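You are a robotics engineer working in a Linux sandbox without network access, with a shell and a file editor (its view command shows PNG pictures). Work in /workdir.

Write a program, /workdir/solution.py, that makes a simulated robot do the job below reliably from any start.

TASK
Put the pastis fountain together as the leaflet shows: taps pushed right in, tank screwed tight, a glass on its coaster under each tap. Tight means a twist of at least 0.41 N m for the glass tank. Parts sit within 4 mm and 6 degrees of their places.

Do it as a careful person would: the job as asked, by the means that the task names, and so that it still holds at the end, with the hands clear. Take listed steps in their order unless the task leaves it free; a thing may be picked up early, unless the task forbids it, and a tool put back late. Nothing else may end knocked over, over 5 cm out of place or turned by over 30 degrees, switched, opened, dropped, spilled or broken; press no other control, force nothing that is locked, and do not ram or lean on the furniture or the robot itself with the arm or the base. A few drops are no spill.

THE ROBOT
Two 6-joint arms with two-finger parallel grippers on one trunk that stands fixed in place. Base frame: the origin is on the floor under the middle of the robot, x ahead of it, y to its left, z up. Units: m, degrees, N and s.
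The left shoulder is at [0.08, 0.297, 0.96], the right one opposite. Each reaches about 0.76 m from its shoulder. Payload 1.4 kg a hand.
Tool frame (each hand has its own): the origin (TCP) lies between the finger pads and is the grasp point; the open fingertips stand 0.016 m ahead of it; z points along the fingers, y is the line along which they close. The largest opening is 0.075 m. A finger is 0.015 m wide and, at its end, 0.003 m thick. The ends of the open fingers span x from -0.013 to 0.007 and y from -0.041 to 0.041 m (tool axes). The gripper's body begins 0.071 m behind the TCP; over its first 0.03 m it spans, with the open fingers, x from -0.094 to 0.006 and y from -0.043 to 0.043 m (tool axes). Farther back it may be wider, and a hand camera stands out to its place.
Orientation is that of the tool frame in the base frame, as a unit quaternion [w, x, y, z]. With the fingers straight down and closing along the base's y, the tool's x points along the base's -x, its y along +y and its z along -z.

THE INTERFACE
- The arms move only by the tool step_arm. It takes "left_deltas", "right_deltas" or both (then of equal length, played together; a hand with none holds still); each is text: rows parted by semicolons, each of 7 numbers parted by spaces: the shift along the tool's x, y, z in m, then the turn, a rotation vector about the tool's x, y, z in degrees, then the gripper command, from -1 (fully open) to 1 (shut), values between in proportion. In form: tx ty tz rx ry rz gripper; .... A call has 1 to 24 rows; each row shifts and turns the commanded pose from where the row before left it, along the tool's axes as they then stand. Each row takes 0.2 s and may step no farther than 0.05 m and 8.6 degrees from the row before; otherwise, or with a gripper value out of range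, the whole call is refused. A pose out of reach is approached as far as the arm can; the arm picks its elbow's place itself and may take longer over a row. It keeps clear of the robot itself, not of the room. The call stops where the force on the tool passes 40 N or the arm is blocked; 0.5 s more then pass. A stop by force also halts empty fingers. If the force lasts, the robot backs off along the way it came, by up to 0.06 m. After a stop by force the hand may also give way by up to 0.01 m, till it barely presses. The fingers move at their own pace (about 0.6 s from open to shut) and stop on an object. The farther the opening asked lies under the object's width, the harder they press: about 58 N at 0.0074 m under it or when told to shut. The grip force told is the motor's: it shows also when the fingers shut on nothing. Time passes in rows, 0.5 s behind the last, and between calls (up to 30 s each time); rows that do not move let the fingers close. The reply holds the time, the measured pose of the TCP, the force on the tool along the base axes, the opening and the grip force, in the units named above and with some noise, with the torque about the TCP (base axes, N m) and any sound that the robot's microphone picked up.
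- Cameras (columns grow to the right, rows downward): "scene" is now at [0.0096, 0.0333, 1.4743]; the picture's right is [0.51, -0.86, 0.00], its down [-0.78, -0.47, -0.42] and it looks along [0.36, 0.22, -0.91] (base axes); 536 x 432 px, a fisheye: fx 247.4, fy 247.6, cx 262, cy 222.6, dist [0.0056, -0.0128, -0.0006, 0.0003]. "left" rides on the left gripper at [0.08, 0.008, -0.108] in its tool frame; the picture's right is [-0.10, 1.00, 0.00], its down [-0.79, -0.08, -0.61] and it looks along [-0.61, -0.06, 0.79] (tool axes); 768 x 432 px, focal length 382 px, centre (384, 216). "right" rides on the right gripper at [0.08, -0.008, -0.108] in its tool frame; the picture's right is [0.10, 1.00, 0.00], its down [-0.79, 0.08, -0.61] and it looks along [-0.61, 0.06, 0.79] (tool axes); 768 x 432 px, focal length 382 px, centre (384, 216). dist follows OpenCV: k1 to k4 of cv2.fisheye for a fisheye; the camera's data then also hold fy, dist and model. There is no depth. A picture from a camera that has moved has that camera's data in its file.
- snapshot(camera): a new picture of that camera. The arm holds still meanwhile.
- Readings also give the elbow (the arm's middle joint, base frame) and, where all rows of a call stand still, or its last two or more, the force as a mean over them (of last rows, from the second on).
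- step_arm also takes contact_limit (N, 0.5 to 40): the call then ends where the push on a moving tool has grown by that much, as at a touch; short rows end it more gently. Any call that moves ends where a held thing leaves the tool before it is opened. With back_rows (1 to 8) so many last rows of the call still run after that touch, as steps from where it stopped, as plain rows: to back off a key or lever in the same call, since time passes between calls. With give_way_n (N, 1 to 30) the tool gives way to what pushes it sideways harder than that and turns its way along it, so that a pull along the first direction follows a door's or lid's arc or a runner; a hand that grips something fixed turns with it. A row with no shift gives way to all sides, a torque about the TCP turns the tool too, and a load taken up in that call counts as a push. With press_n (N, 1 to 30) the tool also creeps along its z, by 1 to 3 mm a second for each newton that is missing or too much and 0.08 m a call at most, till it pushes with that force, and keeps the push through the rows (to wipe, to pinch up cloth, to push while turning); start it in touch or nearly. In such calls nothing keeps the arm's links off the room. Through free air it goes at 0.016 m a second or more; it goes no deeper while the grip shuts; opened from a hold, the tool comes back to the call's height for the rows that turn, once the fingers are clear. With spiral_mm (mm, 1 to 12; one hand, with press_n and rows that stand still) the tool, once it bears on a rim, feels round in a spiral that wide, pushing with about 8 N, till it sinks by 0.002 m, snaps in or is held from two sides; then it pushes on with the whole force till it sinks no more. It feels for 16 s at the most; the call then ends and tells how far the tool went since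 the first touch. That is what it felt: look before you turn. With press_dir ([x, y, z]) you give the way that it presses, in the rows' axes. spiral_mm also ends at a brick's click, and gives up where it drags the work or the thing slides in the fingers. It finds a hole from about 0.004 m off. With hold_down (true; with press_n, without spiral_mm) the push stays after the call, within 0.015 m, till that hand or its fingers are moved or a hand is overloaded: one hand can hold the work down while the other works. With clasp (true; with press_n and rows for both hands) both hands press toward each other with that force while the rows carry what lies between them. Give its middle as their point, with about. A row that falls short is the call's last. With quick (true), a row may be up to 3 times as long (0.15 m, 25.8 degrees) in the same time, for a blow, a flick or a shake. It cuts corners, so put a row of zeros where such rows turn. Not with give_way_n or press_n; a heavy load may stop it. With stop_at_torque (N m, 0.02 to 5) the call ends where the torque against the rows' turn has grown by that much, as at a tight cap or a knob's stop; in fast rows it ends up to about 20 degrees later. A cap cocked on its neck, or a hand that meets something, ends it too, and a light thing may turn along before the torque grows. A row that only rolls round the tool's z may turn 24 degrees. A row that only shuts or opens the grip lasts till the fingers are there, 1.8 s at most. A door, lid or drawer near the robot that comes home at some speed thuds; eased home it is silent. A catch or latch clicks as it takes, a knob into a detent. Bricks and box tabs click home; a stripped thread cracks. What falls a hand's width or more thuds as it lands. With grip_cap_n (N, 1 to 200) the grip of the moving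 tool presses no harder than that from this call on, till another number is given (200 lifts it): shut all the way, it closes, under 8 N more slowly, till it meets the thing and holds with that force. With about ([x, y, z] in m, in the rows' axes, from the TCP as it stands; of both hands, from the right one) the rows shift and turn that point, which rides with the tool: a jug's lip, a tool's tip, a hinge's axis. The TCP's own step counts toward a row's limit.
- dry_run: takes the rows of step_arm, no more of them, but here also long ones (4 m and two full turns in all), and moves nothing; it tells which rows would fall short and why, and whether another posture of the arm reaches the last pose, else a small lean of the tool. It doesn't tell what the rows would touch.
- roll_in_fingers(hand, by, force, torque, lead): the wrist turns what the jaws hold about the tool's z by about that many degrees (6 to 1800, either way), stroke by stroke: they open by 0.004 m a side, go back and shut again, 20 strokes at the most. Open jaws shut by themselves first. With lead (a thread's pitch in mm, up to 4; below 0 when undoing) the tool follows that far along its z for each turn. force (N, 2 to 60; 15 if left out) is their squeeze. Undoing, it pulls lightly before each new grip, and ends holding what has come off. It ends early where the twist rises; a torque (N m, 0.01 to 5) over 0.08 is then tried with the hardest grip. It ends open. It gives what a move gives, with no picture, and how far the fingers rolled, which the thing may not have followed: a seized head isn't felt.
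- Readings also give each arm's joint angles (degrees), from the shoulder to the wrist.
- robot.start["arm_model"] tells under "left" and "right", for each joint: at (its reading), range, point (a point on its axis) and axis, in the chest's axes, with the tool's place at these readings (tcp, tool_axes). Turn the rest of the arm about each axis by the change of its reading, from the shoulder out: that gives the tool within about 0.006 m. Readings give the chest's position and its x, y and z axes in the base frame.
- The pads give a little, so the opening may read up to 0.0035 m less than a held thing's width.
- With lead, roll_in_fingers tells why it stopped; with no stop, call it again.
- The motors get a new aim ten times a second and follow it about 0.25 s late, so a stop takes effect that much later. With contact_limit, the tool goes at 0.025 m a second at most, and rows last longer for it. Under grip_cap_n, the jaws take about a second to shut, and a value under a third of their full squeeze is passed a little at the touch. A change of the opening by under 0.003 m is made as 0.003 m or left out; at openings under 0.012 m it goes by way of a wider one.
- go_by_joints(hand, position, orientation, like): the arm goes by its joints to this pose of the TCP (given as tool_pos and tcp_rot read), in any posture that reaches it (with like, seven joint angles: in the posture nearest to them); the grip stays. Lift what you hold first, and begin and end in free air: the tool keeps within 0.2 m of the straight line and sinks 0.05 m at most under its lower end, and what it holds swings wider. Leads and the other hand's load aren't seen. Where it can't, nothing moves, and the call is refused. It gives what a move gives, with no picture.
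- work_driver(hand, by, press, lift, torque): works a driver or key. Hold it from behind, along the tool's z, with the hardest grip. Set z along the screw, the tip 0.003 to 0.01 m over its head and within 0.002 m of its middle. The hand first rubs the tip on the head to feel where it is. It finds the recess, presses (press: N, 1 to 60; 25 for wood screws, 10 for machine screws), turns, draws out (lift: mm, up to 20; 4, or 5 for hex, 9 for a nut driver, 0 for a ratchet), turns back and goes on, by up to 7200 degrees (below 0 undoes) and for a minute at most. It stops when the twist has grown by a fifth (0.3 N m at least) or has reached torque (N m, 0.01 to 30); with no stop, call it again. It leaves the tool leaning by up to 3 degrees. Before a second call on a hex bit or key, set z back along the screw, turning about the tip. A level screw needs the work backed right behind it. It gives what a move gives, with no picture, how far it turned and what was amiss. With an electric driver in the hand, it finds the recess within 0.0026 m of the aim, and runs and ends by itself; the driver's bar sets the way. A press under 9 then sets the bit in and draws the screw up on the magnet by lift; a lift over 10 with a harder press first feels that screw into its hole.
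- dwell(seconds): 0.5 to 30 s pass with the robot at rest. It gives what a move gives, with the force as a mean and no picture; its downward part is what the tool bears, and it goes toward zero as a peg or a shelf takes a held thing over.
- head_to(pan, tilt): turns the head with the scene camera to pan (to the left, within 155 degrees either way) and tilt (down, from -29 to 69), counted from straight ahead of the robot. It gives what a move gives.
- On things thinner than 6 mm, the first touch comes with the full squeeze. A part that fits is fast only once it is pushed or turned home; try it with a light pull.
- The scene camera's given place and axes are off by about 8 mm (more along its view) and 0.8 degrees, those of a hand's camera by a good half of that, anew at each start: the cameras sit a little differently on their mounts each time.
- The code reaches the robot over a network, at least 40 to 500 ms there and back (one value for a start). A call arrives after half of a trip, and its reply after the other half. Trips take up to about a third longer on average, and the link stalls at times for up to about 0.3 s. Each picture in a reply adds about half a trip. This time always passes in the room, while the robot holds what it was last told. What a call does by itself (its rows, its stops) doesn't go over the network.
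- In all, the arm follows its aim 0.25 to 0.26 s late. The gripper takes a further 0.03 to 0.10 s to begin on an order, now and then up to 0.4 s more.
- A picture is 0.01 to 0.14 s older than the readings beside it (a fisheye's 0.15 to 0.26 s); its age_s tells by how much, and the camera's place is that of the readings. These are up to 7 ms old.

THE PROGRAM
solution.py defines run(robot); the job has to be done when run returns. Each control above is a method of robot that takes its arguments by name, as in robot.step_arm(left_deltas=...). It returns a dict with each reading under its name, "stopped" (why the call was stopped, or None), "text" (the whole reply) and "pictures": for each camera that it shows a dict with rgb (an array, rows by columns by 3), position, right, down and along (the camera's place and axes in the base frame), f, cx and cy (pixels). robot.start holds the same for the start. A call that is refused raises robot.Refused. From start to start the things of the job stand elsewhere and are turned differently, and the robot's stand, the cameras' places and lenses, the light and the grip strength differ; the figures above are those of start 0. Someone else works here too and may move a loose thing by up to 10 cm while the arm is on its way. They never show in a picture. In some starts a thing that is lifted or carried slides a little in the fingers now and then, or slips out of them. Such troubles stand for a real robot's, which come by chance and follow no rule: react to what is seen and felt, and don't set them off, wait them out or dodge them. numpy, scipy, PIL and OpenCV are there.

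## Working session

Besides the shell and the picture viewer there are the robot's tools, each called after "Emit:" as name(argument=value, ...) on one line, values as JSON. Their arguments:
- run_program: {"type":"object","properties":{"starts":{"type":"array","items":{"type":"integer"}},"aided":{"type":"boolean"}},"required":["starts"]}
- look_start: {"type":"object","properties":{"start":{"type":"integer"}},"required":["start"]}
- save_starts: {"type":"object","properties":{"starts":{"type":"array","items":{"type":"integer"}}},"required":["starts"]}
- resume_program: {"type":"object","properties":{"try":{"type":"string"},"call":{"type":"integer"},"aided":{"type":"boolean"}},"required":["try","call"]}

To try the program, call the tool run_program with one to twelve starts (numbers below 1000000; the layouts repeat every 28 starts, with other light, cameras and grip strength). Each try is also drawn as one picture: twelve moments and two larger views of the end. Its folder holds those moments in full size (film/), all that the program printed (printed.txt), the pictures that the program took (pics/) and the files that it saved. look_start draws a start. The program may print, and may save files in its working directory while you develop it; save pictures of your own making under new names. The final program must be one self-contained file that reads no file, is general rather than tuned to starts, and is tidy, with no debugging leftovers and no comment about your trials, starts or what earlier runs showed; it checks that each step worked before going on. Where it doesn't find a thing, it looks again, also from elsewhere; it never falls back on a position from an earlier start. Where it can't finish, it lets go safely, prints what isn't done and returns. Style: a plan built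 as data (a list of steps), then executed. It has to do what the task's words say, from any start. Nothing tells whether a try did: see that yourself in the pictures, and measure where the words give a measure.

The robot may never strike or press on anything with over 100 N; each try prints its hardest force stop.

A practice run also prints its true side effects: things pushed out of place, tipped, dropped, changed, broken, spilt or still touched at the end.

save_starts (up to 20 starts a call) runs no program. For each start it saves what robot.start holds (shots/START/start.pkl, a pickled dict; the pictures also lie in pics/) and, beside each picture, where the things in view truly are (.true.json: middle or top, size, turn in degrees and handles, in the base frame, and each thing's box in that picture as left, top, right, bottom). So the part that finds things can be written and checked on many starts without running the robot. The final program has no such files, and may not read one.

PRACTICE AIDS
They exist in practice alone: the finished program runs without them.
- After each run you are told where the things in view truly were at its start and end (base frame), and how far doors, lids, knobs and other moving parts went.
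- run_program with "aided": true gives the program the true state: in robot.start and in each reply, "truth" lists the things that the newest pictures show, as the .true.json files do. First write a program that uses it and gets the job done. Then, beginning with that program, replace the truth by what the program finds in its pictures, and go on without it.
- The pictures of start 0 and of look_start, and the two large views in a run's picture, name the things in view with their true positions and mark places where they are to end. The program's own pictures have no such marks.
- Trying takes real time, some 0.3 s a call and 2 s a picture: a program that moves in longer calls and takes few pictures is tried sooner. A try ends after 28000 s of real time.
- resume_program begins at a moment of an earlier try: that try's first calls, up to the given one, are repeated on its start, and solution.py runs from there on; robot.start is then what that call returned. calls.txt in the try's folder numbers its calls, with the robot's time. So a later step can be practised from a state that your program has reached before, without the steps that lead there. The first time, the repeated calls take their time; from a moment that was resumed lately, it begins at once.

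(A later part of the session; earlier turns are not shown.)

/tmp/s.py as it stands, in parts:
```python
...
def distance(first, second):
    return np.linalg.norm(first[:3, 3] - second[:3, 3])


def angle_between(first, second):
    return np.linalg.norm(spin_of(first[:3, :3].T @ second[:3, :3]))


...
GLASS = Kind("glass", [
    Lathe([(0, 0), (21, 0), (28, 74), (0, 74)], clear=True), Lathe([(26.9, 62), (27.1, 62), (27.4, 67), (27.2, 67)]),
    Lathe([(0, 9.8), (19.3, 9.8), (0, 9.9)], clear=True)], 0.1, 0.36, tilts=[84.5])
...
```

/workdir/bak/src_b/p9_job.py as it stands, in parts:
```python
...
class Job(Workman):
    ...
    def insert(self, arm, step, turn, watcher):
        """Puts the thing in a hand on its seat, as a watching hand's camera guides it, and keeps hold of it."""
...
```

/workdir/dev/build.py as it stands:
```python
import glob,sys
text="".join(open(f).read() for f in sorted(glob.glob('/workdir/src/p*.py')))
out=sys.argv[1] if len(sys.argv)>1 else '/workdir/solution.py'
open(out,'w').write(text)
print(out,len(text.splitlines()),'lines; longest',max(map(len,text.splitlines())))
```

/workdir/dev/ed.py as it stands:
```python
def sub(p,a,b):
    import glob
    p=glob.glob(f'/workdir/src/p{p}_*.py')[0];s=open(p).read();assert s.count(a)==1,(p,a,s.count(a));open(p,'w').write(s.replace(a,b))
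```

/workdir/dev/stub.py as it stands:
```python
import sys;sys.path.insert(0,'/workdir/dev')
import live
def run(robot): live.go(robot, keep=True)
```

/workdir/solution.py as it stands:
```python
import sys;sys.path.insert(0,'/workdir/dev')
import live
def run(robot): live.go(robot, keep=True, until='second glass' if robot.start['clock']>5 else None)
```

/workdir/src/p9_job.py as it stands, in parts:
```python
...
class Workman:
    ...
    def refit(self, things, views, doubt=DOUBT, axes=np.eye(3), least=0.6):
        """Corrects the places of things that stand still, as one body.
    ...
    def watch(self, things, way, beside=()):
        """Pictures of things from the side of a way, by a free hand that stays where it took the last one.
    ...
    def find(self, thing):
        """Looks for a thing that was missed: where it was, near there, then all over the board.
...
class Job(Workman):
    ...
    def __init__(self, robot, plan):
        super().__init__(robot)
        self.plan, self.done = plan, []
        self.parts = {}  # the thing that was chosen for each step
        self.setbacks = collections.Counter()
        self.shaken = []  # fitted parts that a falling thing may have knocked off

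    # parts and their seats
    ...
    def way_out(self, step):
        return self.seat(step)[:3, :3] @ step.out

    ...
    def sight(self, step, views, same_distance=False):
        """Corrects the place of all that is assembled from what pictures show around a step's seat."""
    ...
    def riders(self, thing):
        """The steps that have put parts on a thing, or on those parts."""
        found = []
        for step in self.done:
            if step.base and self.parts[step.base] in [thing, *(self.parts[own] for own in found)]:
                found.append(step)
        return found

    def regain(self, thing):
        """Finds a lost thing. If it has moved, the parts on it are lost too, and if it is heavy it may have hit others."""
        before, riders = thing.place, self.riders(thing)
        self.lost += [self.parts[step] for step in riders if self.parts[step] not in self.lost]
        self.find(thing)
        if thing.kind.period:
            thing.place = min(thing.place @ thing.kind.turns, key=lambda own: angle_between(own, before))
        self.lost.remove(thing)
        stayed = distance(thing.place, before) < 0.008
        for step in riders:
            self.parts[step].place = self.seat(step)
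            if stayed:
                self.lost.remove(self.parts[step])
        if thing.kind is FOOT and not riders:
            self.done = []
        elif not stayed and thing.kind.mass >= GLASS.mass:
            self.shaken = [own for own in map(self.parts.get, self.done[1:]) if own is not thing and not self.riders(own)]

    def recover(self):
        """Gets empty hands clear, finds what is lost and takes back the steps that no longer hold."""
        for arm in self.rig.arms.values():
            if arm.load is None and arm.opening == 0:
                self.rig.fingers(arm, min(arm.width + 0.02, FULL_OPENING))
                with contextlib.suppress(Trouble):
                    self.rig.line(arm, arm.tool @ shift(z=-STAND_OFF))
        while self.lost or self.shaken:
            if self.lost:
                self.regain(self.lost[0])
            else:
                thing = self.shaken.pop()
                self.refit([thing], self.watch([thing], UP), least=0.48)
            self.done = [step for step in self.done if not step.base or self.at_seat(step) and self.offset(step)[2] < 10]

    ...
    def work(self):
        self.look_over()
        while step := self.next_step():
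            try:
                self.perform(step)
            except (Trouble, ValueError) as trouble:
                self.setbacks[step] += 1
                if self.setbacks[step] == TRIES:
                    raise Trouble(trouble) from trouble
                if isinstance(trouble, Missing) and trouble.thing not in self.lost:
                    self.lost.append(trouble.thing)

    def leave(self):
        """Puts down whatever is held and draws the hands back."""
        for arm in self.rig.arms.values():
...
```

View /workdir/dev/a.png

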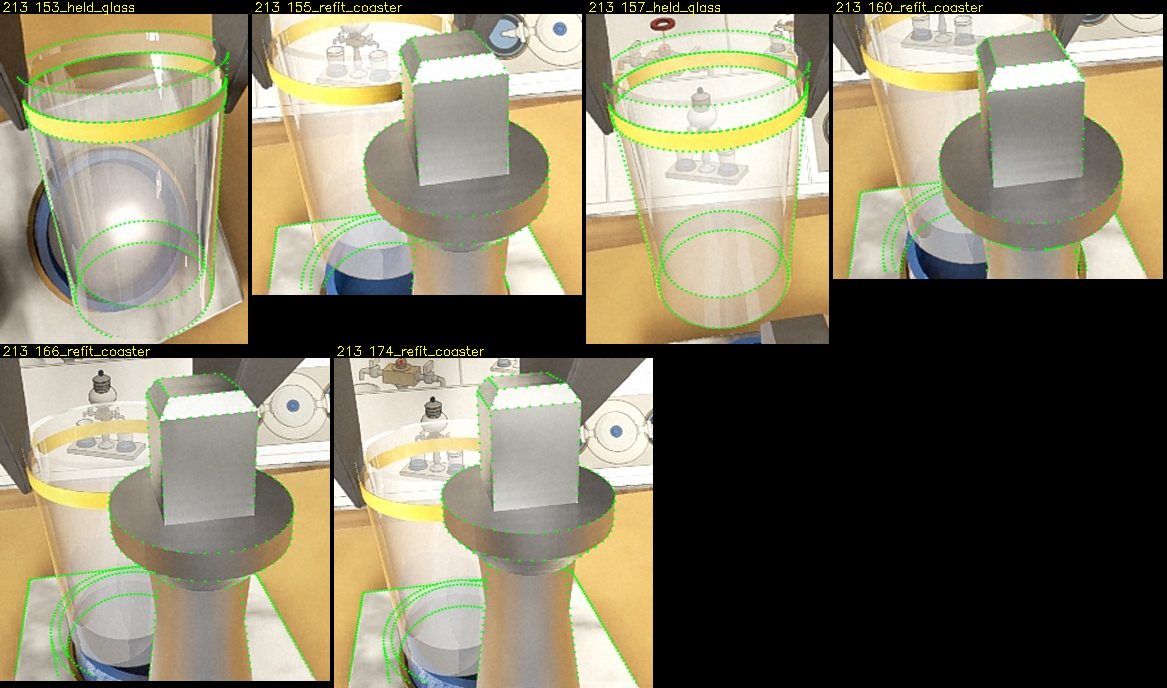

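```bash
cd /workdir/dev; cat > e3.py <<'EOF'
from ed import sub
sub(9,'''        self.shaken = []  # fitted parts that a falling thing may have knocked off
''','''        self.doubtful = []  # done steps whose parts may have been knocked
''')
sub(9,'''        before, riders = thing.place, self.riders(thing)
        self.lost += [self.parts[step] for step in riders if self.parts[step] not in self.lost]
        self.find(thing)
        if thing.kind.period:
            thing.place = min(thing.place @ thing.kind.turns, key=lambda own: angle_between(own, before))
        self.lost.remove(thing)
        stayed = distance(thing.place, before) < 0.008
        for step in riders:
''','''        before, riders = thing.place, self.riders(thing)
        self.lost += [self.parts[step] for step in riders if self.parts[step] not in self.lost]
        self.find(thing)
        if thing.kind.period:
            thing.place = min(thing.place @ thing.kind.turns, key=lambda own: angle_between(own, before))
        self.lost.remove(thing)
        stayed = distance(thing.place, before) < 0.008
        if stayed and thing in map(self.parts.get, self.done[1:]):
            thing.place = before
        for step in riders:
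''')
sub(9,'''            self.shaken = [own for own in map(self.parts.get, self.done[1:]) if own is not thing and not self.riders(own)]
''','''            self.doubtful = [step for step in self.done[1:] if self.parts[step] is not thing and not self.riders(self.parts[step])]

    def review(self, step):
        """Sees from the side how a done step's part sits now."""
        views = self.watch([self.parts[step], self.parts[step.base]], self.way_out(step))
        self.sight(step, views)
        self.refit([self.parts[step]], views, least=0.48)
''')
sub(9,'''        while self.lost or self.shaken:
            if self.lost:
                self.regain(self.lost[0])
            else:
                thing = self.shaken.pop()
                self.refit([thing], self.watch([thing], UP), least=0.48)
''','''        while self.lost or self.doubtful:
            if self.lost:
                self.regain(self.lost[0])
            elif (step := self.doubtful.pop()) in self.done:
                self.review(step)
''')
sub(9,'''                if isinstance(trouble, Missing) and trouble.thing not in self.lost:
                    self.lost.append(trouble.thing)
''','''                if isinstance(trouble, Missing) and trouble.thing not in self.lost:
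                    self.lost.append(trouble.thing)
                elif len(step.marks) > 1 and self.setbacks[step] == 2:
                    self.doubtful.append(step.base)
''')
EOF
python3 e3.py; grep -n "shaken" ../src/* *.py | grep -v "^e[0-9]"; sed -n '/def recover/,/def perform/p' ../src/p9_job.py; cat fake.py | head -50
```

```text
    def recover(self):
        """Gets empty hands clear, finds what is lost and takes back the steps that no longer hold."""
        for arm in self.rig.arms.values():
            if arm.load is None and arm.opening == 0:
                self.rig.fingers(arm, min(arm.width + 0.02, FULL_OPENING))
                with contextlib.suppress(Trouble):
                    self.rig.line(arm, arm.tool @ shift(z=-STAND_OFF))
        while self.lost or self.doubtful:
            if self.lost:
                self.regain(self.lost[0])
            elif (step := self.doubtful.pop()) in self.done:
                self.review(step)
            self.done = [step for step in self.done if not step.base or self.at_seat(step) and self.offset(step)[2] < 10]

    def perform(self, step):
"""Kinematic dry run of the planner on the 28 layouts."""
from plan28 import *
t0=time.time()
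class FakeRig(Rig):
    def __init__(s,start): s.arms={h:Arm(h,start) for h in HANDS};s.rows=0
    def send(s,arm,aims,**o): s.rows+=len(aims)
    def put(s,arm,q):
        arm.joints=np.array(q);arm.aim=arm.told.tool(arm.joints)
        if arm.load: arm.load.place=arm.tool@arm.load.hold
    def follow(s,arm,postures,push=None):
        if leeway(np.array(postures)).min()<0: s.notes.append('LIMIT')
        s.rows+=len(postures);s.put(arm,postures[-1])
        if arm.load and len(postures)>6 and push is None: s.top=max(s.top,(arm.chain.tool(np.array(postures))@arm.load.hold)[:,2,3].max())
    def settle(s,arm,goal,*a,**k): s.put(arm,arm.chain.solve(goal))
    def press(s,*a,**k): pass
    def fingers(s,arm,opening,force=200): arm.opening=opening;arm.width=opening or s.want
    def picture(s,arm): v=arm.view=copy.copy(arm.view);v.camera=arm.tool@arm.mount;v.width=arm.width;return v
class Fake(Job):
    def __init__(s,n,jitter=0):
        st=pickle.load(open(f'/workdir/shots/{n%28}/start.pkl','rb'));s.rig=FakeRig(st);s.plan=leaflet();s.room=Room(s.rig.arms);s.parts={};s.done=[];s.lost=[];s.setbacks=collections.Counter();s.out=[];s.rig.notes=[];s.rig.top=0
        for h,a in s.rig.arms.items(): s.rig.put(a,a.chain.solve(mirrored(h,*PARKED)));a.view=View(a,st['pictures'][h])
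        L,B=layout(n%28);s.room.board=B;s.room.things=[Thing(k,p,bool(k.stand)) for k,p in L]+[Thing(k,B@p) for k,p in FITTINGS]
        for k,p in ((BLOCK,shift(-.1,.27)),(SIEVE,shift(0,-.39)),(LID,shift(-.12,-.39)),(TANK,shift(.0,.4)),(SEAL,shift(-.115,.36,.01))):
            if not any(t.kind is k for t in s.room.things): s.room.things.append(Thing(k,B@p,bool(k.stand)))
        if sum(t.kind is GLASS for t in s.room.things)<2: s.room.things.append(Thing(GLASS,B@shift(0.0,.21)))
        for t in s.room.things:
            if t.kind.mass and not t.on_stand: t.place[2,3]=.742
        s.first=[(t.kind,t.place) for t in s.room.things]
    def survey(s,*a): pass
    def refit(s,*a,**k): pass
    def shove(s,*a,**k): pass
    def refit_load(s,*a,**k): return True
    def check(s,step,v): s.parts[step].place=s.seat(step)
    def take(s,hold,w):
        s.rig.want=hold.grip.width;s.out.append('%s%s%d'%(hold.thing.kind.name[:2],hold.arm.hand[0].upper(),round(np.degrees(np.arctan2(-hold.tool[2,0],-hold.tool[2,2]))))+('' if hold.grip is GRIPS[hold.thing.kind][0] else "/%d"%(GRIPS[hold.thing.kind]+SIDE_GRIPS[TAP]).index(hold.grip)));super().take(hold,w)
    def tighten(s,arm,step,grip): t=arm.unload();t.place=s.seat(step);return True
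    def watch(s,*a):
        V=super().watch(*a);s.out.append('w'+V[0].arm.hand[0]+'/'.join('%.0f'%(1000*np.linalg.norm(v.eye-a[0][0].middle)) for v in V));return V
    def perform(s,step):
        s.step=step;step.action(s,step);s.done.append(step)
        if step.kind is FOOT: p=s.parts[step].place;s.out.append('(%.2f %.2f %d top%.0f oh%.0f %.0fs)'%(p[0,3],p[1,3],yaw_of(p),(s.rig.top-.742)*1000*(s.rig.top>0),1000*overhang(s.room,FOOT,p[None])[0],time.time()-t0))
if __name__=='__main__':
    for n in eval(sys.argv[1]):
        j=Fake(n);t0=time.time()
        try:
            for st in j.plan: j.perform(st)
            j.leave();r=''
        except Trouble as e: r='FAIL %s: %s'%(j.step.name,e)
        print(n,'%.0fs'%(time.time()-t0),j.rig.rows,' '.join(j.out),set(j.rig.notes) or '',r,'mem %.0f'%(__import__('resource').getrusage(0).ru_maxrss/1e3),flush=True)
```

```bash
cd /workdir/dev; cat > e4.py <<'EOF'
from ed import sub
sub(9,'''        if stayed and thing in map(self.parts.get, self.done[1:]):
            thing.place = before
''','')
sub(9,'''        elif not stayed and thing.kind.mass >= GLASS.mass:
            self.doubtful = [step for step in self.done[1:] if self.parts[step] is not thing and not self.riders(self.parts[step])]
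''','''        elif stayed:
            self.doubtful += [step for step in self.done[1:] if self.parts[step] is thing]
        elif thing.kind.mass >= GLASS.mass:
            self.doubtful = [step for step in self.done[1:] if not self.riders(self.parts[step])]
''')
EOF
python3 e4.py; cd ..; cp dev/stub.py solution.py; python3 dev/build.py /tmp/s.py; python3 -c "
import sys;sys.path.insert(0,'/workdir/dev')
import live"
```

```text
/tmp/s.py 2345 lines; longest 135
```

Emit:
run_program(starts=[221,223,237,224,225,226,227,229,232,235], aided=true)

```text
start 221: the program ran to its end; ended at 892 s after 559 calls; force stops 0; side effects: none; picture: runs/037_start221/film.png
truly, at the start (base frame, m): fountain foot middle [0.498, 0.054, 0.811], turned -151.0 degrees; blue coaster middle [0.307, 0.128, 0.749], turned -109.0 degrees; blue coaster middle [0.33, -0.113, 0.749], turned -102.0 degrees; pastis glass middle [0.484, 0.211, 0.779], turned -38.0 degrees; pastis glass middle [0.501, -0.202, 0.779], turned -34.0 degrees; tap block middle [0.363, 0.477, 0.759], turned 143.0 degrees; little tap middle [0.352, -0.26, 0.771], turned -90.0 degrees; little tap middle [0.432, -0.26, 0.771], turned -90.0 degrees; rubber seal middle [0.352, 0.385, 0.754], turned -90.0 degrees; ice sieve middle [0.445, -0.434, 0.758], turned 128.0 degrees; fountain lid middle [0.29, -0.364, 0.759], turned 148.0 degrees; glass tank middle [0.49, 0.35, 0.792], turned -129.0 degrees; yellow parts board middle [0.467, 0.025, 0.749], turned -90.0 degrees
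truly, at the end (base frame, m): fountain foot middle [0.498, 0.054, 0.811], turned -151.0 degrees; blue coaster middle [0.435, 0.02, 0.767], turned -139.0 degrees; blue coaster middle [0.561, 0.089, 0.767], turned -44.0 degrees; pastis glass middle [0.562, 0.089, 0.801], turned -9.0 degrees; pastis glass middle [0.437, 0.021, 0.801], turned -3.0 degrees; tap block middle [0.498, 0.054, 0.884], turned 26.0 degrees; little tap middle [0.459, 0.034, 0.88], turned -152.0 degrees; ice sieve middle [0.498, 0.053, 0.987], turned -150.0 degrees; fountain lid middle [0.499, 0.053, 1.023], turned -111.0 degrees; glass tank middle [0.498, 0.054, 0.946], turned 21.0 degrees
The fountain is assembled.
done: ['lid'] ['lid: the tank is not where it was'] calls 559 real 2297 cpu 200 mem 446

start 223: the program ran to its end; ended at 1083 s after 603 calls; force stops 0; side effects: none; picture: runs/037_start223/film.png
truly, at the start (base frame, m): fountain foot middle [0.537, 0.235, 0.811], turned -115.0 degrees; blue coaster middle [0.354, 0.425, 0.749], turned 79.0 degrees; blue coaster middle [0.351, 0.063, 0.749], turned 161.0 degrees; pastis glass middle [0.519, 0.413, 0.779], turned 1.0 degrees; pastis glass middle [0.497, 0.033, 0.779], turned 134.0 degrees; tap block middle [0.385, 0.186, 0.762], turned -135.0 degrees; little tap middle [0.383, -0.095, 0.771], turned -91.0 degrees; little tap middle [0.463, -0.096, 0.771], turned -91.0 degrees; rubber seal middle [0.391, 0.55, 0.754], turned -91.0 degrees; ice sieve middle [0.38, -0.235, 0.763], turned -30.0 degrees; fountain lid middle [0.531, -0.098, 0.763], turned -127.0 degrees; glass tank middle [0.487, 0.524, 0.792], turned -26.0 degrees; yellow parts board middle [0.502, 0.188, 0.749], turned -91.0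 degrees
truly, at the end (base frame, m): fountain foot middle [0.537, 0.235, 0.811], turned -115.0 degrees; blue coaster middle [0.568, 0.3, 0.767], turned 85.0 degrees; blue coaster middle [0.508, 0.169, 0.767], turned -117.0 degrees; pastis glass middle [0.569, 0.3, 0.801], turned 22.0 degrees; pastis glass middle [0.507, 0.17, 0.801], turned -174.0 degrees; tap block middle [0.537, 0.235, 0.884], turned -117.0 degrees; little tap middle [0.517, 0.196, 0.88], turned -118.0 degrees; ice sieve middle [0.537, 0.235, 0.987], turned 19.0 degrees; fountain lid middle [0.537, 0.235, 1.023], turned -112.0 degrees; glass tank middle [0.537, 0.235, 0.946], turned 149.0 degrees
The fountain is assembled.
done: ['lid'] ['second glass: the glass is not where it was', 'second glass: the foot is not where it was', 'lid: the lid is not where it was', 'lid: the lid is not where it was'] calls 603 real 2580 cpu 195 mem 297

start 237: the program ran to its end; ended at 1060 s after 600 calls; force stops 0; side effects: none; picture: runs/037_start237/film.png
truly, at the start (base frame, m): fountain foot middle [0.572, 0.232, 0.811], turned 164.0 degrees; blue coaster middle [0.406, 0.368, 0.749], turned -134.0 degrees; blue coaster middle [0.397, 0.06, 0.748], turned -45.0 degrees; pastis glass middle [0.56, 0.421, 0.779], turned -178.0 degrees; pastis glass middle [0.562, 0.103, 0.779], turned 172.0 degrees; tap block middle [0.388, 0.196, 0.759], turned 41.0 degrees; little tap middle [0.451, -0.099, 0.771], turned -90.0 degrees; little tap middle [0.531, -0.098, 0.771], turned -90.0 degrees; rubber seal middle [0.446, 0.546, 0.754], turned -90.0 degrees; ice sieve middle [0.578, -0.193, 0.763], turned 7.0 degrees; fountain lid middle [0.428, -0.243, 0.763], turned 117.0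 degrees; glass tank middle [0.548, 0.603, 0.792], turned 127.0 degrees; yellow parts board middle [0.564, 0.187, 0.749], turned -90.0 degrees
truly, at the end (base frame, m): fountain foot middle [0.513, 0.203, 0.811], turned -140.0 degrees; blue coaster middle [0.457, 0.157, 0.767], turned -120.0 degrees; blue coaster middle [0.569, 0.25, 0.767], turned -3.0 degrees; pastis glass middle [0.458, 0.157, 0.801], turned -164.0 degrees; tap block middle [0.513, 0.203, 0.884], turned 37.0 degrees; little tap middle [0.478, 0.177, 0.88], turned -143.0 degrees; ice sieve middle [0.513, 0.204, 0.987], turned 45.0 degrees; fountain lid middle [0.513, 0.205, 1.023], turned 164.0 degrees; glass tank middle [0.513, 0.203, 0.946], turned -73.0 degrees
The fountain is assembled.
done: ['lid'] [] calls 600 real 2800 cpu 204 mem 398

start 224: the program ran to its end; ended at 432 s after 190 calls; force stops 0; side effects: none; picture: runs/037_start224/film.png
truly, at the start (base frame, m): fountain foot middle [0.497, 0.157, 0.811], turned -63.0 degrees; blue coaster middle [0.436, 0.332, 0.749], turned -89.0 degrees; blue coaster middle [0.459, -0.039, 0.749], turned 127.0 degrees; pastis glass middle [0.535, 0.341, 0.779], turned -89.0 degrees; pastis glass middle [0.543, -0.023, 0.779], turned -89.0 degrees; tap block middle [0.511, 0.451, 0.762], turned -11.0 degrees; little tap middle [0.445, -0.128, 0.771], turned -89.0 degrees; little tap middle [0.525, -0.126, 0.771], turned -89.0 degrees; rubber seal middle [0.432, 0.517, 0.754], turned -89.0 degrees; ice sieve middle [0.593, -0.142, 0.763], turned -18.0 degrees; fountain lid middle [0.554, -0.256, 0.763], turned 66.0 degrees; glass tank middle [0.536, 0.57, 0.792], turned 116.0 degrees; yellow parts board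 middle [0.554, 0.16, 0.749], turned -89.0 degrees
truly, at the end (base frame, m): fountain foot middle [0.502, 0.087, 0.811], turned 11.0 degrees; blue coaster middle [0.432, 0.074, 0.767], turned -153.0 degrees; blue coaster middle [0.573, 0.101, 0.767], turned 135.0 degrees; pastis glass middle [0.535, 0.341, 0.779], turned -89.0 degrees; pastis glass middle [0.543, -0.023, 0.779], turned -89.0 degrees; tap block middle [0.511, 0.451, 0.762], turned -11.0 degrees; little tap middle [0.445, -0.128, 0.771], turned -89.0 degrees; little tap middle [0.525, -0.126, 0.771], turned -89.0 degrees; rubber seal middle [0.432, 0.517, 0.754], turned -89.0 degrees; ice sieve middle [0.593, -0.142, 0.763], turned -18.0 degrees; fountain lid middle [0.554, -0.256, 0.763], turned 66.0 degrees; glass tank middle [0.536, 0.57, 0.792], turned 116.0 degrees
Stopped because the glass cannot be brought to its place by either hand.
Not done: first glass, second glass, tap block, first tap, second tap, seal, tank, sieve, lid
done: ['second coaster'] ['second coaster: the coaster is not where it was', 'first glass: the glass is not where it was', 'first glass: the glass cannot be brought to its place by either hand', 'first glass: the glass cannot be brought to its place by either hand', 'first glass: the glass cannot be brought to its place by either hand', 'first glass: the glass cannot be brought to its place by either hand', 'first glass: the glass cannot be brought to its place by either hand'] calls 190 real 1385 cpu 380 mem 470

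start 225: the program ran to its end; ended at 622 s after 387 calls; force stops 0; side effects: none; picture: runs/037_start225/film.png
truly, at the start (base frame, m): fountain foot middle [0.534, 0.138, 0.811], turned -90.0 degrees; blue coaster middle [0.427, 0.35, 0.749], turned -94.0 degrees; blue coaster middle [0.42, -0.009, 0.749], turned -2.0 degrees; pastis glass middle [0.532, 0.351, 0.779], turned 49.0 degrees; pastis glass middle [0.533, -0.044, 0.779], turned -90.0 degrees; tap block middle [0.44, 0.448, 0.762], turned -171.0 degrees; little tap middle [0.433, -0.146, 0.771], turned -90.0 degrees; little tap middle [0.513, -0.147, 0.771], turned -90.0 degrees; rubber seal middle [0.437, 0.499, 0.754], turned -90.0 degrees; ice sieve middle [0.523, -0.322, 0.757], turned 73.0 degrees; fountain lid middle [0.426, -0.281, 0.763], turned -66.0 degrees; glass tank middle [0.573, 0.5, 0.792], turned 126.0 degrees; yellow parts board middle [0.549, 0.138, 0.749], turned -90.0 degrees
truly, at the end (base frame, m): fountain foot middle [0.505, 0.114, 0.811], turned -170.0 degrees; blue coaster middle [0.433, 0.102, 0.767], turned -113.0 degrees; blue coaster middle [0.575, 0.127, 0.767], turned 20.0 degrees; pastis glass middle [0.575, 0.127, 0.801], turned 35.0 degrees; pastis glass middle [0.434, 0.103, 0.801], turned -95.0 degrees; tap block middle [0.505, 0.114, 0.884], turned -170.0 degrees; little tap middle [0.548, 0.122, 0.88], turned 10.0 degrees; little tap middle [0.462, 0.106, 0.88], turned -170.0 degrees; rubber seal middle [0.505, 0.114, 0.893], turned -126.0 degrees; ice sieve middle [0.523, -0.322, 0.757], turned 73.0 degrees; fountain lid middle [0.426, -0.281, 0.763], turned -66.0 degrees; glass tank middle [0.576, 0.501, 0.792], turned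 127.0 degrees
Stopped because the tank does not show in the hand.
Not done: tank, sieve, lid
done: ['seal'] ['tank: the tank does not show in the hand', 'tank: the right arm was stopped in row 1 (left hand): the held thing left the tool; the commanded pose is now the measured one', 'tank: the tank does not show in the hand', 'tank: the tank does not show in the hand', 'tank: the tank does not show in the hand', 'tank: the tank does not show in the hand'] calls 387 real 1437 cpu 170 mem 355

start 226: the program ran to its end; ended at 1074 s after 592 calls; force stops 0; side effects: none; picture: runs/037_start226/film.png
truly, at the start (base frame, m): fountain foot middle [0.502, 0.175, 0.811], turned -90.0 degrees; blue coaster middle [0.36, 0.265, 0.749], turned 144.0 degrees; blue coaster middle [0.392, 0.032, 0.749], turned 107.0 degrees; pastis glass middle [0.479, -0.025, 0.779], turned 2.0 degrees; little tap middle [0.402, -0.11, 0.771], turned -90.0 degrees; little tap middle [0.482, -0.11, 0.771], turned -90.0 degrees; rubber seal middle [0.402, 0.535, 0.754], turned -90.0 degrees; ice sieve middle [0.503, -0.283, 0.758], turned 168.0 degrees; fountain lid middle [0.38, -0.236, 0.763], turned 86.0 degrees; glass tank middle [0.544, 0.48, 0.792], turned 91.0 degrees; yellow parts board middle [0.517, 0.175, 0.749], turned -90.0 degrees
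truly, at the end (base frame, m): fountain foot middle [0.466, 0.149, 0.811], turned -170.0 degrees; blue coaster middle [0.395, 0.137, 0.767], turned 87.0 degrees; pastis glass middle [0.397, 0.137, 0.801], turned 42.0 degrees; tap block middle [0.466, 0.149, 0.884], turned 7.0 degrees; little tap middle [0.422, 0.144, 0.88], turned -174.0 degrees; ice sieve middle [0.466, 0.149, 0.987], turned -138.0 degrees; fountain lid middle [0.466, 0.15, 1.023], turned 112.0 degrees; glass tank middle [0.466, 0.149, 0.946], turned -109.0 degrees
The fountain is assembled.
done: ['lid'] ['lid: the lid is not where it was'] calls 592 real 2720 cpu 228 mem 408

start 227: the program ran to its end; ended at 762 s after 538 calls; force stops 0; side effects: none; picture: runs/037_start227/film.png
truly, at the start (base frame, m): fountain foot middle [0.461, 0.017, 0.811], turned -1.0 degrees; blue coaster middle [0.349, 0.241, 0.748], turned -106.0 degrees; blue coaster middle [0.347, -0.138, 0.747], turned 93.0 degrees; pastis glass middle [0.502, 0.207, 0.779], turned -90.0 degrees; pastis glass middle [0.544, -0.107, 0.779], turned -176.0 degrees; tap block middle [0.401, 0.451, 0.762], turned 99.0 degrees; little tap middle [0.402, -0.26, 0.771], turned -90.0 degrees; little tap middle [0.482, -0.26, 0.771], turned -90.0 degrees; rubber seal middle [0.402, 0.385, 0.754], turned -90.0 degrees; ice sieve middle [0.334, -0.24, 0.758], turned 97.0 degrees; fountain lid middle [0.551, -0.279, 0.763], turned 122.0 degrees; glass tank middle [0.526, 0.386, 0.792], turned -80.0 degrees; yellow parts board middle [0.517, 0.025, 0.749], turned -90.0 degrees
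truly, at the end (base frame, m): fountain foot middle [0.409, 0.048, 0.811], turned -90.0 degrees; blue coaster middle [0.41, 0.12, 0.767], turned -32.0 degrees; blue coaster middle [0.41, -0.024, 0.767], turned -176.0 degrees; pastis glass middle [0.41, 0.119, 0.801], turned -135.0 degrees; pastis glass middle [0.41, -0.024, 0.801], turned -131.0 degrees; tap block middle [0.409, 0.048, 0.884], turned 88.0 degrees; little tap middle [0.408, 0.005, 0.88], turned -91.0 degrees; little tap middle [0.411, 0.092, 0.88], turned 88.0 degrees; ice sieve middle [0.408, 0.048, 0.987], turned 143.0 degrees; fountain lid middle [0.408, 0.048, 1.023], turned 166.0 degrees; glass tank middle [0.409, 0.048, 0.946], turned 67.0 degrees
The fountain is assembled.
done: ['lid'] [] calls 538 real 2010 cpu 180 mem 455

start 229: the program ran to its end; ended at 803 s after 562 calls; force stops 0; side effects: none; picture: runs/037_start229/film.png
truly, at the start (base frame, m): fountain foot middle [0.499, 0.036, 0.811], turned 155.0 degrees; blue coaster middle [0.293, 0.128, 0.746], turned -160.0 degrees; blue coaster middle [0.315, -0.071, 0.749], turned 134.0 degrees; pastis glass middle [0.452, 0.207, 0.779], turned -90.0 degrees; pastis glass middle [0.468, -0.144, 0.779], turned -18.0 degrees; tap block middle [0.346, 0.244, 0.762], turned -84.0 degrees; little tap middle [0.352, -0.26, 0.771], turned -90.0 degrees; little tap middle [0.432, -0.26, 0.771], turned -90.0 degrees; rubber seal middle [0.352, 0.385, 0.754], turned -90.0 degrees; ice sieve middle [0.431, -0.394, 0.763], turned 141.0 degrees; fountain lid middle [0.494, -0.288, 0.763], turned -90.0 degrees; glass tank middle [0.457, 0.335, 0.792], turned -90.0 degrees; yellow parts board middle [0.467, 0.025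, 0.749], turned -90.0 degrees
truly, at the end (base frame, m): fountain foot middle [0.433, 0.046, 0.811], turned -170.0 degrees; blue coaster middle [0.362, 0.035, 0.767], turned 89.0 degrees; pastis glass middle [0.506, 0.058, 0.801], turned -96.0 degrees; pastis glass middle [0.363, 0.035, 0.801], turned -8.0 degrees; tap block middle [0.433, 0.046, 0.884], turned -173.0 degrees; little tap middle [0.476, 0.051, 0.88], turned 7.0 degrees; little tap middle [0.389, 0.041, 0.88], turned -174.0 degrees; rubber seal middle [0.433, 0.046, 0.893], turned -144.0 degrees; ice sieve middle [0.432, 0.046, 0.987], turned -174.0 degrees; fountain lid middle [0.432, 0.047, 1.023], turned -50.0 degrees; glass tank middle [0.433, 0.046, 0.946], turned 71.0 degrees
The fountain is assembled.
done: ['lid'] [] calls 562 real 2167 cpu 189 mem 536

start 232: the program ran to its end; ended at 767 s after 546 calls; force stops 0; side effects: none; picture: runs/037_start232/film.png
truly, at the start (base frame, m): fountain foot middle [0.539, 0.086, 0.811], turned -89.0 degrees; blue coaster middle [0.426, 0.25, 0.749], turned 27.0 degrees; blue coaster middle [0.434, 0.027, 0.749], turned -12.0 degrees; pastis glass middle [0.578, 0.294, 0.779], turned 41.0 degrees; pastis glass middle [0.595, -0.093, 0.779], turned -15.0 degrees; tap block middle [0.479, 0.368, 0.762], turned -111.0 degrees; little tap middle [0.447, -0.201, 0.771], turned -89.0 degrees; little tap middle [0.527, -0.199, 0.771], turned -89.0 degrees; rubber seal middle [0.43, 0.444, 0.754], turned -89.0 degrees; ice sieve middle [0.544, -0.368, 0.759], turned 108.0 degrees; fountain lid middle [0.449, -0.301, 0.763], turned -89.0 degrees; glass tank middle [0.571, 0.478, 0.792], turned -59.0 degrees; yellow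 parts board middle [0.554, 0.087, 0.749], turned -89.0 degrees
truly, at the end (base frame, m): fountain foot middle [0.453, 0.0, 0.811], turned -88.0 degrees; blue coaster middle [0.451, 0.072, 0.767], turned -32.0 degrees; blue coaster middle [0.455, -0.07, 0.767], turned 4.0 degrees; pastis glass middle [0.452, 0.07, 0.801], turned -19.0 degrees; pastis glass middle [0.454, -0.069, 0.801], turned 31.0 degrees; tap block middle [0.453, 0.0, 0.884], turned -91.0 degrees; little tap middle [0.453, -0.043, 0.88], turned -90.0 degrees; little tap middle [0.453, 0.045, 0.88], turned 90.0 degrees; ice sieve middle [0.453, 0.0, 0.987], turned 179.0 degrees; fountain lid middle [0.454, -0.001, 1.023], turned -46.0 degrees; glass tank middle [0.453, 0.0, 0.946], turned 95.0 degrees
The fountain is assembled.
done: ['lid'] [] calls 546 real 1876 cpu 162 mem 469

start 235: the program ran to its end; ended at 951 s after 564 calls; force stops 0; side effects: none; picture: runs/037_start235/film.png
truly, at the start (base frame, m): fountain foot middle [0.489, 0.133, 0.811], turned -29.0 degrees; blue coaster middle [0.446, 0.289, 0.749], turned -90.0 degrees; blue coaster middle [0.404, -0.078, 0.749], turned 49.0 degrees; pastis glass middle [0.56, 0.311, 0.779], turned -112.0 degrees; pastis glass middle [0.589, -0.066, 0.779], turned -117.0 degrees; tap block middle [0.445, 0.384, 0.762], turned -90.0 degrees; little tap middle [0.45, -0.171, 0.771], turned -90.0 degrees; little tap middle [0.53, -0.171, 0.771], turned -90.0 degrees; rubber seal middle [0.444, 0.474, 0.754], turned -90.0 degrees; fountain lid middle [0.466, -0.322, 0.763], turned -94.0 degrees; glass tank middle [0.58, 0.444, 0.792], turned 28.0 degrees; yellow parts board middle [0.562, 0.115, 0.749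], turned -90.0 degrees
truly, at the end (base frame, m): fountain foot middle [0.484, 0.086, 0.81], turned 0.0 degrees; blue coaster middle [0.412, 0.085, 0.765], turned -105.0 degrees; blue coaster middle [0.556, 0.086, 0.767], turned 64.0 degrees; pastis glass middle [0.413, 0.084, 0.799], turned -103.0 degrees; tap block middle [0.484, 0.086, 0.883], turned 178.0 degrees; little tap middle [0.44, 0.088, 0.879], turned 177.0 degrees; ice sieve middle [0.482, 0.085, 0.986], turned -52.0 degrees; fountain lid middle [0.481, 0.085, 1.022], turned -53.0 degrees; glass tank middle [0.483, 0.086, 0.945], turned -165.0 degrees
The fountain is assembled.
done: ['lid'] ['second glass: the glass is not where it was'] calls 564 real 2343 cpu 184 mem 418
```

```bash
cd /workdir; python3 dev/lg.py 037_start224 120 200 | cut -c1-260 | tail -40; echo; grep -n "TROUBLE\|STEP" runs/037_start225/log.txt | cut -c1-200 | tail -16; sed -n '/STEP tank/,$p' runs/037_start225/log.txt | cut -c1-170 | head -50
```

```text
120 !! stopped in row 5 (left hand): the held thing left the tool; the commanded pose is now the measured one None | TROUBLE Missing('the coaster is not where it was') fit>run>move>follow>send | STEP second coaster clock 215 real 1047
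122 find coaster [0.447 0.285 0.829]
125 ?? truth blue coaster [0.434, 0.324, 0.749] -88.0 0
130 find coaster 0.17 n394 [5.7 -0.9 4.3] [-7.2 1.5 0.1] | find coaster 0.61 n422 [-3.6 -8.9 3.2] [-0.2 0.3 0.0] | found [0.432 0.326 0.751] tilt 1 [0.434, 0.324, 0.749] | take coaster left grip 0 lean 30 [0.432 0.326 0.751] tilt 1
134 coaster 0.65 n302 [1.3 -1.0 -3.8] [0.3 0.1 -0.0]
135 settle 0 [-0.6 0.6 0.2] [0.0 0.2 0.1]
136 shut w 57.3 16N
138 held coaster 0.52 n280 [2.0 2.8 -0.1] [0.4 -0.2 0.1]
140 held coaster 0.55 n280 [-0.8 0.1 0.3] [-0.1 0.1 0.0] | foot 0.54 n524 [-0.6 -0.7 -1.9] [0.4 -0.2 -0.1]
141 stray [-0.6 0.2 0.0]
142 held coaster 0.59 n282 [-1.0 0.1 0.5] [0.1 0.2 0.0] | foot 0.57 n521 [0.2 0.5 -0.0] [0.3 -0.2 0.1] | out 11.9 aside 1.9 turn 0.3 true [-2.3 0.7 12.5] tilt 0/0
143 stray [1.9 0.1 -0.0]
144 held coaster 0.61 n282 [-0.2 0.1 0.1] [0.0 0.1 0.0] | foot 0.58 n513 [1.2 2.2 0.1] [0.2 -0.2 0.3] | out 7.9 aside 1.7 turn 0.2 true [0.7 -1.3 8.5] tilt 0/0
145 stray [-2.3 -0.2 0.0]
146 held coaster 0.60 n281 [-0.1 0 0.0] [0 0.1 0.0] | foot 0.60 n536 [0.2 -0.9 0.4] [0.3 -0.3 -0.2] | out 3.6 aside 2.6 turn 0.3 true [-2.3 0.7 4.5] tilt 0/0
147 stray [0.4 0.5 -0.0]
148 held coaster 0.57 n281 [0.0 0 -0.0] [0 0.0 0.0] | foot 0.60 n535 [-1.3 1.4 -1.4] [0.4 -0.1 0.0] | out 0.7 aside 2.0 turn 0.2 true [1.7 -0.3 1.5] tilt 0/0 | approach 4 [0.3 -0.3 -0.0]
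152 held coaster 0.55 n281 [-0.3 0.0 0.2] [0.0 0.3 -0.0] | foot 0.61 n535 [0.2 -2.5 0.8] [0.2 -0.1 -0.1] | out -0.3 aside 0.6 turn 0.2 true [0.7 0.7 0.5] tilt 0/0
155 check left | foot 0.57 n657 [0.3 0.0 0.8] [0.3 -0.3 -0.1] | coaster 0.63 n299 [1.0 -0.2 -0.7] [0.1 -0.3 -0.0] | out -1.0 aside 1.7 turn 0.2 true [0.7 0.7 0.5] tilt 0/0
156 STEP first glass clock 279 real 1147 | take glass left grip 0 lean -60 [0.402 0.269 0.766] tilt 111
159 glass 0.06 n623 [-2.4 -3.5 2.7] [1.6 -3.2 -1.7] | TROUBLE Missing('the glass is not where it was') fit>fetch>stage>transfer>take>grasp>refit | STEP first glass clock 0 real 1193 | find glass [0.402 0.269 0.766]
165 find glass 0.26 n737 [3.2 2.9 -3.2] [-0.2 -2.2 0.6] | found [0.405 0.272 0.763] tilt 114 None | TROUBLE Missing('the glass cannot be brought to its place by either hand') fit>fetch>best_hold | STEP first glass clock 0 real 1228 | find glass [0.405 0.272 0.
171 find glass 0.24 n745 [1.8 1.8 -3.9] [0.0 0 -0.0] | found [0.407 0.274 0.759] tilt 114 None | TROUBLE Missing('the glass cannot be brought to its place by either hand') fit>fetch>best_hold | STEP first glass clock 0 real 1270 | find glass [0.407 0.274 0.759
177 find glass 0.25 n747 [1.0 3.1 -2.6] [0.0 0.1 -0.0] | found [0.408 0.277 0.757] tilt 113 None | TROUBLE Missing('the glass cannot be brought to its place by either hand') fit>fetch>best_hold | STEP first glass clock 0 real 1308 | find glass [0.408 0.277 0.7
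183 find glass 0.25 n747 [1.4 3.3 -3.6] [0 0 0.1] | found [0.409 0.280 0.753] tilt 113 None | TROUBLE Missing('the glass cannot be brought to its place by either hand') fit>fetch>best_hold | STEP first glass clock 0 real 1345 | find glass [0.409 0.280 0.753]
189 find glass 0.26 n744 [0.8 4.2 -2.6] [0 0.1 0.0] | found [0.410 0.284 0.751] tilt 113 None | TROUBLE Missing('the glass cannot be brought to its place by either hand') fit>fetch>best_hold

161:201 STEP tap block clock 304 real 912
198:231 STEP first tap clock 344 real 1002
235:265 STEP second tap clock 395 real 1089
275:296 STEP seal clock 442 real 1174
311:325 STEP tank clock 482 real 1237
317:333 TROUBLE Trouble('the tank does not show in the hand') screw>fetch>take>refit_load
318:333 STEP tank clock 0 real 1252
320:334 TROUBLE Stopped('the right arm was stopped in row 1 (left hand): the held thing left the tool; the commanded pose is now the measured one') screw>watch>picture_from>move>follow>send
321:334 STEP tank clock 500 real 1262
326:342 TROUBLE Trouble('the tank does not show in the hand') screw>run>tries>look>refit_load
327:342 STEP tank clock 522 real 1290
332:348 TROUBLE Trouble('the tank does not show in the hand') screw>run>tries>look>refit_load
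333:348 STEP tank clock 540 real 1312
338:357 TROUBLE Trouble('the tank does not show in the hand') screw>run>tries>look>refit_load
339:357 STEP tank clock 565 real 1344
345:366 TROUBLE Trouble('the tank does not show in the hand') screw>run>tries>look>refit_load
325 STEP tank clock 482 real 1237
325   take tank left grip 0 lean 38 [0.573 0.500 0.792] tilt 1
328    refit tank 0.68 n434 [0.1 0.5 2.0] [-0.2 0.2 0.0] sd [0.3 0.2 0.1 0.1 0.1 2.0]
330    settle 1 [0.0 -0.2 0.8] [-0.0 -0.0 0.2]
331    shut w 56.6 29N
333    held tank 0.11 n420 [-1.8 -0.2 -3.6] [-3.4 3.1 0.5] sd [0.3 0.1 0.6 1.2 0.3 1.3]
333 TROUBLE Trouble('the tank does not show in the hand') screw>fetch>take>refit_load
333 STEP tank clock 0 real 1252
334   !! stopped in row 1 (left hand): the held thing left the tool; the commanded pose is now the measured one None
334 TROUBLE Stopped('the right arm was stopped in row 1 (left hand): the held thing left the tool; the commanded pose is now the measured one') screw>watch>picture_from>m
334 STEP tank clock 500 real 1262
339    refit block 0.69 n263 [2.9 3.3 1.5] [0.4 -0.1 -0.2] sd [0.5 0.5 0.4 0.3 0.3 0.3]
341    held tank 0.14 n244 [-0.6 -0.2 2.3] [-0.6 -2.0 -0.0] sd [0.8 1.2 0.5 1.3 0.6 1.7]
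341    offset out 45.0 aside 12.5 turn 2.9 
342    offset out 35.7 aside 10.2 turn 2.3 
342 TROUBLE Trouble('the tank does not show in the hand') screw>run>tries>look>refit_load
342 STEP tank clock 522 real 1290
345    refit block 0.69 n193 [-2.1 2.8 -0.7] [0.4 -0.1 -0.1] sd [0.8 0.1 0.1 0.3 0.4 0.5]
347    held tank 0.13 n277 [3.9 -2.1 1.4] [-2.5 -0.9 -0.1] sd [0.6 0.7 0.5 1.3 0.6 1.6]
347    offset out 40.5 aside 7.9 turn 2.3 
348    offset out 34.9 aside 6.7 turn 1.8 
348 TROUBLE Trouble('the tank does not show in the hand') screw>run>tries>look>refit_load
348 STEP tank clock 540 real 1312
354    refit block 0.65 n284 [0.8 -2.4 -0.4] [0.8 -0.2 -0.1] sd [0.5 0.5 0.4 0.2 0.4 0.4]
356    held tank 0.14 n255 [3.3 -0.8 -4.1] [2.9 -4.4 0.1] sd [0.6 0.9 0.4 1.2 0.6 1.7]
356    offset out 39.3 aside 7.1 turn 2.1 
357    offset out 29.7 aside 3.6 turn 0.7 
357 TROUBLE Trouble('the tank does not show in the hand') screw>run>tries>look>refit_load
357 STEP tank clock 565 real 1344
363    refit block 0.68 n126 [-0.0 -1.7 0.6] [0.5 -0.3 1.0] sd [1.6 0.8 0.7 0.4 0.5 1.3]
365    held tank 0.14 n142 [-0.1 -0.0 -0.5] [0.8 0.4 0.0] sd [1.0 1.7 0.7 1.4 0.7 1.6]
365    held tank 0.18 n204 [4.5 5.2 -12.1] [2.2 4.0 -0.1] sd [0.7 1.6 0.4 4.0 0.5 4.5]
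365    offset out 38.6 aside 6.7 turn 1.8 
366    offset out 30.2 aside 4.0 turn 1.0 
366 TROUBLE Trouble('the tank does not show in the hand') screw>run>tries>look>refit_load
368    held tank 0.11 n408 [-0.4 -0.3 3.6] [-5.4 0.8 1.5] sd [0.4 0.2 0.6 1.1 0.4 1.4]
370    held tank 0.06 n464 [-0.3 0.2 1.9] [0.3 -4.1 0.1] sd [0.8 0.2 1.2 1.0 0.4 1.5]
370    held tank 0.11 n415 [-0.4 -0.2 5.6] [-6.6 0.3 1.9] sd [0.5 0.2 0.7 3.3 0.8 4.1]
```

```bash
cd /workdir; cat src/p2_rig.py; grep -n "surveyed" -B6 runs/037_start224/log.txt | cut -c1-250; sed -n '330,336p' runs/037_start225/calls.txt | cut -c1-260
```

```text
# ---------------------------------------------------------------- moving the arms and taking pictures

FULL_OPENING = 0.075
FRICTION = np.array([0.24, 0.36, 0.56, 0.42, 0.44, 0.42])  # how far each joint trails its aim, degrees
SLIGHT = np.array([0.1, 0.1, 0.15, 0.2, 0.3, 0.4])  # a joint is not set going for fewer degrees than these
STIFFNESS = np.array([1.4, 1.4, 1.4, 0.175, 0.175, 0.175])  # N m for each degree that a joint is off its aim


class Arm:
    """One arm: its readings, its calibration and the aim that its motors were last given."""

    def __init__(self, hand, start):
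        self.hand = hand
        self.told = Chain(hand, start["chest position"])  # the arm as its readings tell it
        self.chain = Chain(hand, start["chest position"])  # the arm as it truly is
        self.opening, self.load, self.view = FULL_OPENING, None, None
        self.read(start)
        self.aim = self.told.tool(self.joints)
        self.sag = np.zeros(6)  # the part of aim minus reading that is neither friction nor load
        self.mount = self.given_mount = inverse(self.aim) @ given_camera(start["pictures"][hand])

    def read(self, reply):
        joints = np.delete(reply[self.hand + "_joint angles"], 2)
        jacobian = self.told.jacobian(joints)[:3] * np.radians(1)
        miss = np.array(reply[self.hand + "_tool_pos"]) - self.told.tool(joints)[:3, 3]
        self.joints = joints + jacobian.T @ np.linalg.solve(jacobian @ jacobian.T + 4e-6 * np.eye(3), miss)
        self.width = reply[self.hand + "_gripper_width"]
        if self.load:
            self.load.place = self.tool @ self.load.hold

    def unload(self):
        thing, self.load = self.load, None
        thing.hold = None
        return thing

    @property
    def tool(self):
        return self.chain.tool(self.joints)

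    @property
    def lag(self):
        return self.told.solve(self.aim) - self.joints

    def lead_for(self, joints, force=(0, 0, 0), torque=(0, 0, 0), point=None):
        """How far the aims must lead the joints for the tool to exert a force and a torque at a point."""
        return self.chain.jacobian(joints, point).T @ np.r_[force, torque] / STIFFNESS

    def bearing(self, joints):
        """The lead that bears the weight of the thing in the hand."""
        if self.load is None:
            return np.zeros(6)
        kind = self.load.kind
        return self.lead_for(joints, 9.81 * kind.mass * UP, point=carry(self.chain.tool(joints) @ self.load.hold, kind.middle))

    def friction(self, joints):
        """How far the joints trail their aims in a posture; the more they bear, the farther."""
        reach = np.linalg.norm((self.told.links(joints)[0][4] - self.told.base)[:2])
        return FRICTION + [0, 0.95 * reach, 0, 0, 0, 0] + 0.05 * abs(self.bearing(joints))

    def twist(self, way, axis):
        """The torque that the tool exerts about the z axis of a frame, after its joints have moved a way."""
        torques = (self.lag - self.sag - np.sign(way) * self.friction(self.joints)) * STIFFNESS
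        levers = self.chain.jacobian(self.joints, axis[:3, 3]).T
        doubt = np.diag([1.5, 1.5, 3, 0.15, 0.15, 2]) ** 2
        noise = np.diag(0.6 * self.friction(self.joints) * STIFFNESS) ** 2
        return (doubt @ levers.T @ np.linalg.solve(levers @ doubt @ levers.T + noise, torques))[3:] @ axis[:3, 2]

    def rows(self, postures):
        """Rows of step_arm that take the aim through joint postures; the aim is moved along."""
        rows, grip = [], 1 - 2 * self.opening / FULL_OPENING
        for goal in self.told.tool(np.array(postures)):
            count = int(max(distance(self.aim, goal) / 0.049, angle_between(self.aim, goal) / 8.4)) + 1
            for aim in [blend(self.aim, goal, (index + 1) / count) for index in range(count - 1)] + [goal]:
                step = inverse(self.aim) @ aim
                rows.append(" ".join(f"{value:.6f}" for value in (*step[:3, 3], *spin_of(step), grip)))
                self.aim = aim
        return rows


def given_camera(picture):
    axes = np.array([picture["right"], picture["down"], picture["along"]]).T
    return pose(picture["position"], Rotation.from_matrix(axes).as_matrix())


def leeway(joints):
    """Degrees left to the nearest joint limit in one or many postures."""
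    return np.nan_to_num(np.minimum(joints - JOINT_LOW, JOINT_HIGH - joints).min(-1), nan=-99)


def eased(count):
    """Shares of a way for its rows, shorter at both ends so that the arm does not swing."""
    steps = np.minimum(np.minimum(np.arange(count) + 1, (count - np.arange(count)) * 0.7), 2.0)
    return np.cumsum(steps) / steps.sum()


class Rig:
    """The robot, moved in true (calibrated) poses."""

    def __init__(self, robot):
        self.robot = robot
        self.arms = {hand: Arm(hand, robot.start) for hand in HANDS}
        self.reply = robot.start

    def call(self, name, **arguments):
        try:
            self.reply = getattr(self.robot, name)(**arguments)
        except self.robot.Refused as refusal:
            raise Trouble(f"{name} was refused: {refusal}") from refusal
        if "left_joint angles" in self.reply:
            for arm in self.arms.values():
                arm.read(self.reply)
        return self.reply

    def send(self, arm, aims, **options):
        """Runs an arm's motors through joint aims; raises where the move is stopped."""
        rows = arm.rows(np.clip(aims, JOINT_LOW - [0, 0, 6, 0, 0, 0], JOINT_HIGH))
        for part in np.array_split(rows, -(-len(rows) // 24)):
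            stopped = self.call("step_arm", **{arm.hand + "_deltas": ";".join(part)}, **options)["stopped"]
            if stopped:
                for own in self.arms.values():
                    own.aim, own.sag = own.told.tool(own.joints), np.zeros(6)
                if arm.load and "left the tool" in stopped:
                    raise Missing(arm.unload())
                raise Stopped(f"the {arm.hand} arm was {stopped}")

    def follow(self, arm, postures, push=None):
        """Takes the joints through postures, leading each by its friction.

        In touch with something, push is a further lead; in free air it is None, and the sag is learnt.
        """
        anchor, run, aims = arm.joints, np.zeros(6), []
        for posture in postures:
            step = np.where(abs(posture - anchor) > SLIGHT, posture - anchor, 0)
            anchor, run = anchor + step, np.where(step * run < 0, step, run + step)
            lead = np.sign(run) * arm.friction(posture) + arm.sag + arm.bearing(posture)
            aims.append(posture + lead + (0 if push is None else push))
        self.send(arm, aims)
        if push is None:
            arm.sag = arm.sag + np.where(abs(run) > 1, 0.2 * (postures[-1] - arm.joints), 0)

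    def line(self, arm, goal, step=0.02, push=None):
        """Moves the tool straight to a pose."""
        start = arm.tool
        length = max(distance(start, goal) / step, angle_between(start, goal) / 6)
        postures = arm.chain.solve(np.array([blend(start, goal, share) for share in eased(int(length + 1.9))]))
        if leeway(postures).min() < -3:
            raise Trouble(f"the {arm.hand} hand cannot reach along its way")
        self.follow(arm, postures, push)

    def settle(self, arm, goal, free, point=(0, 0, 0), tolerance=0.0008):
        """Corrects the tool's pose until a point of it (in tool axes) is in place; along free that matters less."""
        weights = np.diag([1, 1, 1, 0.03, 0.03, 0.03]) - 0.6 * np.pad(np.outer(free, free), (0, 3))
        reluctance = np.diag([0.3, 1.2, 0.7, 0.3, 0.2, 0.1]) ** 2 / 1e6
        eagerness = np.full(6, 0.8)
        for turn in range(9):
            tool, before = arm.tool, arm.joints
            miss = weights @ np.r_[carry(goal, point) - carry(tool, point), np.radians(spin_of(goal @ inverse(tool)))]
            if np.linalg.norm(miss) < tolerance * (1 + turn / 8):
                return
            slope = weights @ arm.chain.jacobian(before, carry(tool, point)) * np.radians(1)
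            step = np.linalg.solve(slope.T @ slope + reluctance, slope.T @ miss)
            way = np.sign(step) * (np.linalg.norm(slope * step, axis=0) > 0.2 * np.linalg.norm(miss))
            self.send(arm, [before + step + arm.sag + arm.bearing(before) + way * eagerness * arm.friction(before)])
            share = (arm.joints - before) / step
            eagerness += abs(way) * (0.2 * (share < 0.3) - 0.2 * (share > 1.7))

    def press(self, arm, force=(0, 0, 0), point=None):
        """Eases the aims over until the tool, where it stands, exerts only a force at a point."""
        lead = arm.sag + arm.lead_for(arm.joints, force, point=point)
        self.send(arm, arm.joints + np.linspace(arm.lag, lead, 4)[1:])

    def fingers(self, arm, opening, force=200):
        arm.opening = opening
        self.send(arm, [arm.told.solve(arm.aim)], grip_cap_n=force)

    def picture(self, arm):
        arm.view = View(arm, self.call("snapshot", camera=arm.hand)["pictures"][arm.hand])
        return arm.view
1:63 surveyed lid 2 | sieve 3 | foot 1 | coaster 2 | coaster 2 | seal 2 | glass 152 | tap 2 | tap 2 | glass 2 | block 3 | tank 3
330 490.7 s step_arm
331 492.4 s step_arm
332 493.8 s step_arm
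333 494.0 s snapshot
334 500.0 s step_arm
335 508.1 s step_arm
336 511.1 s step_arm
```

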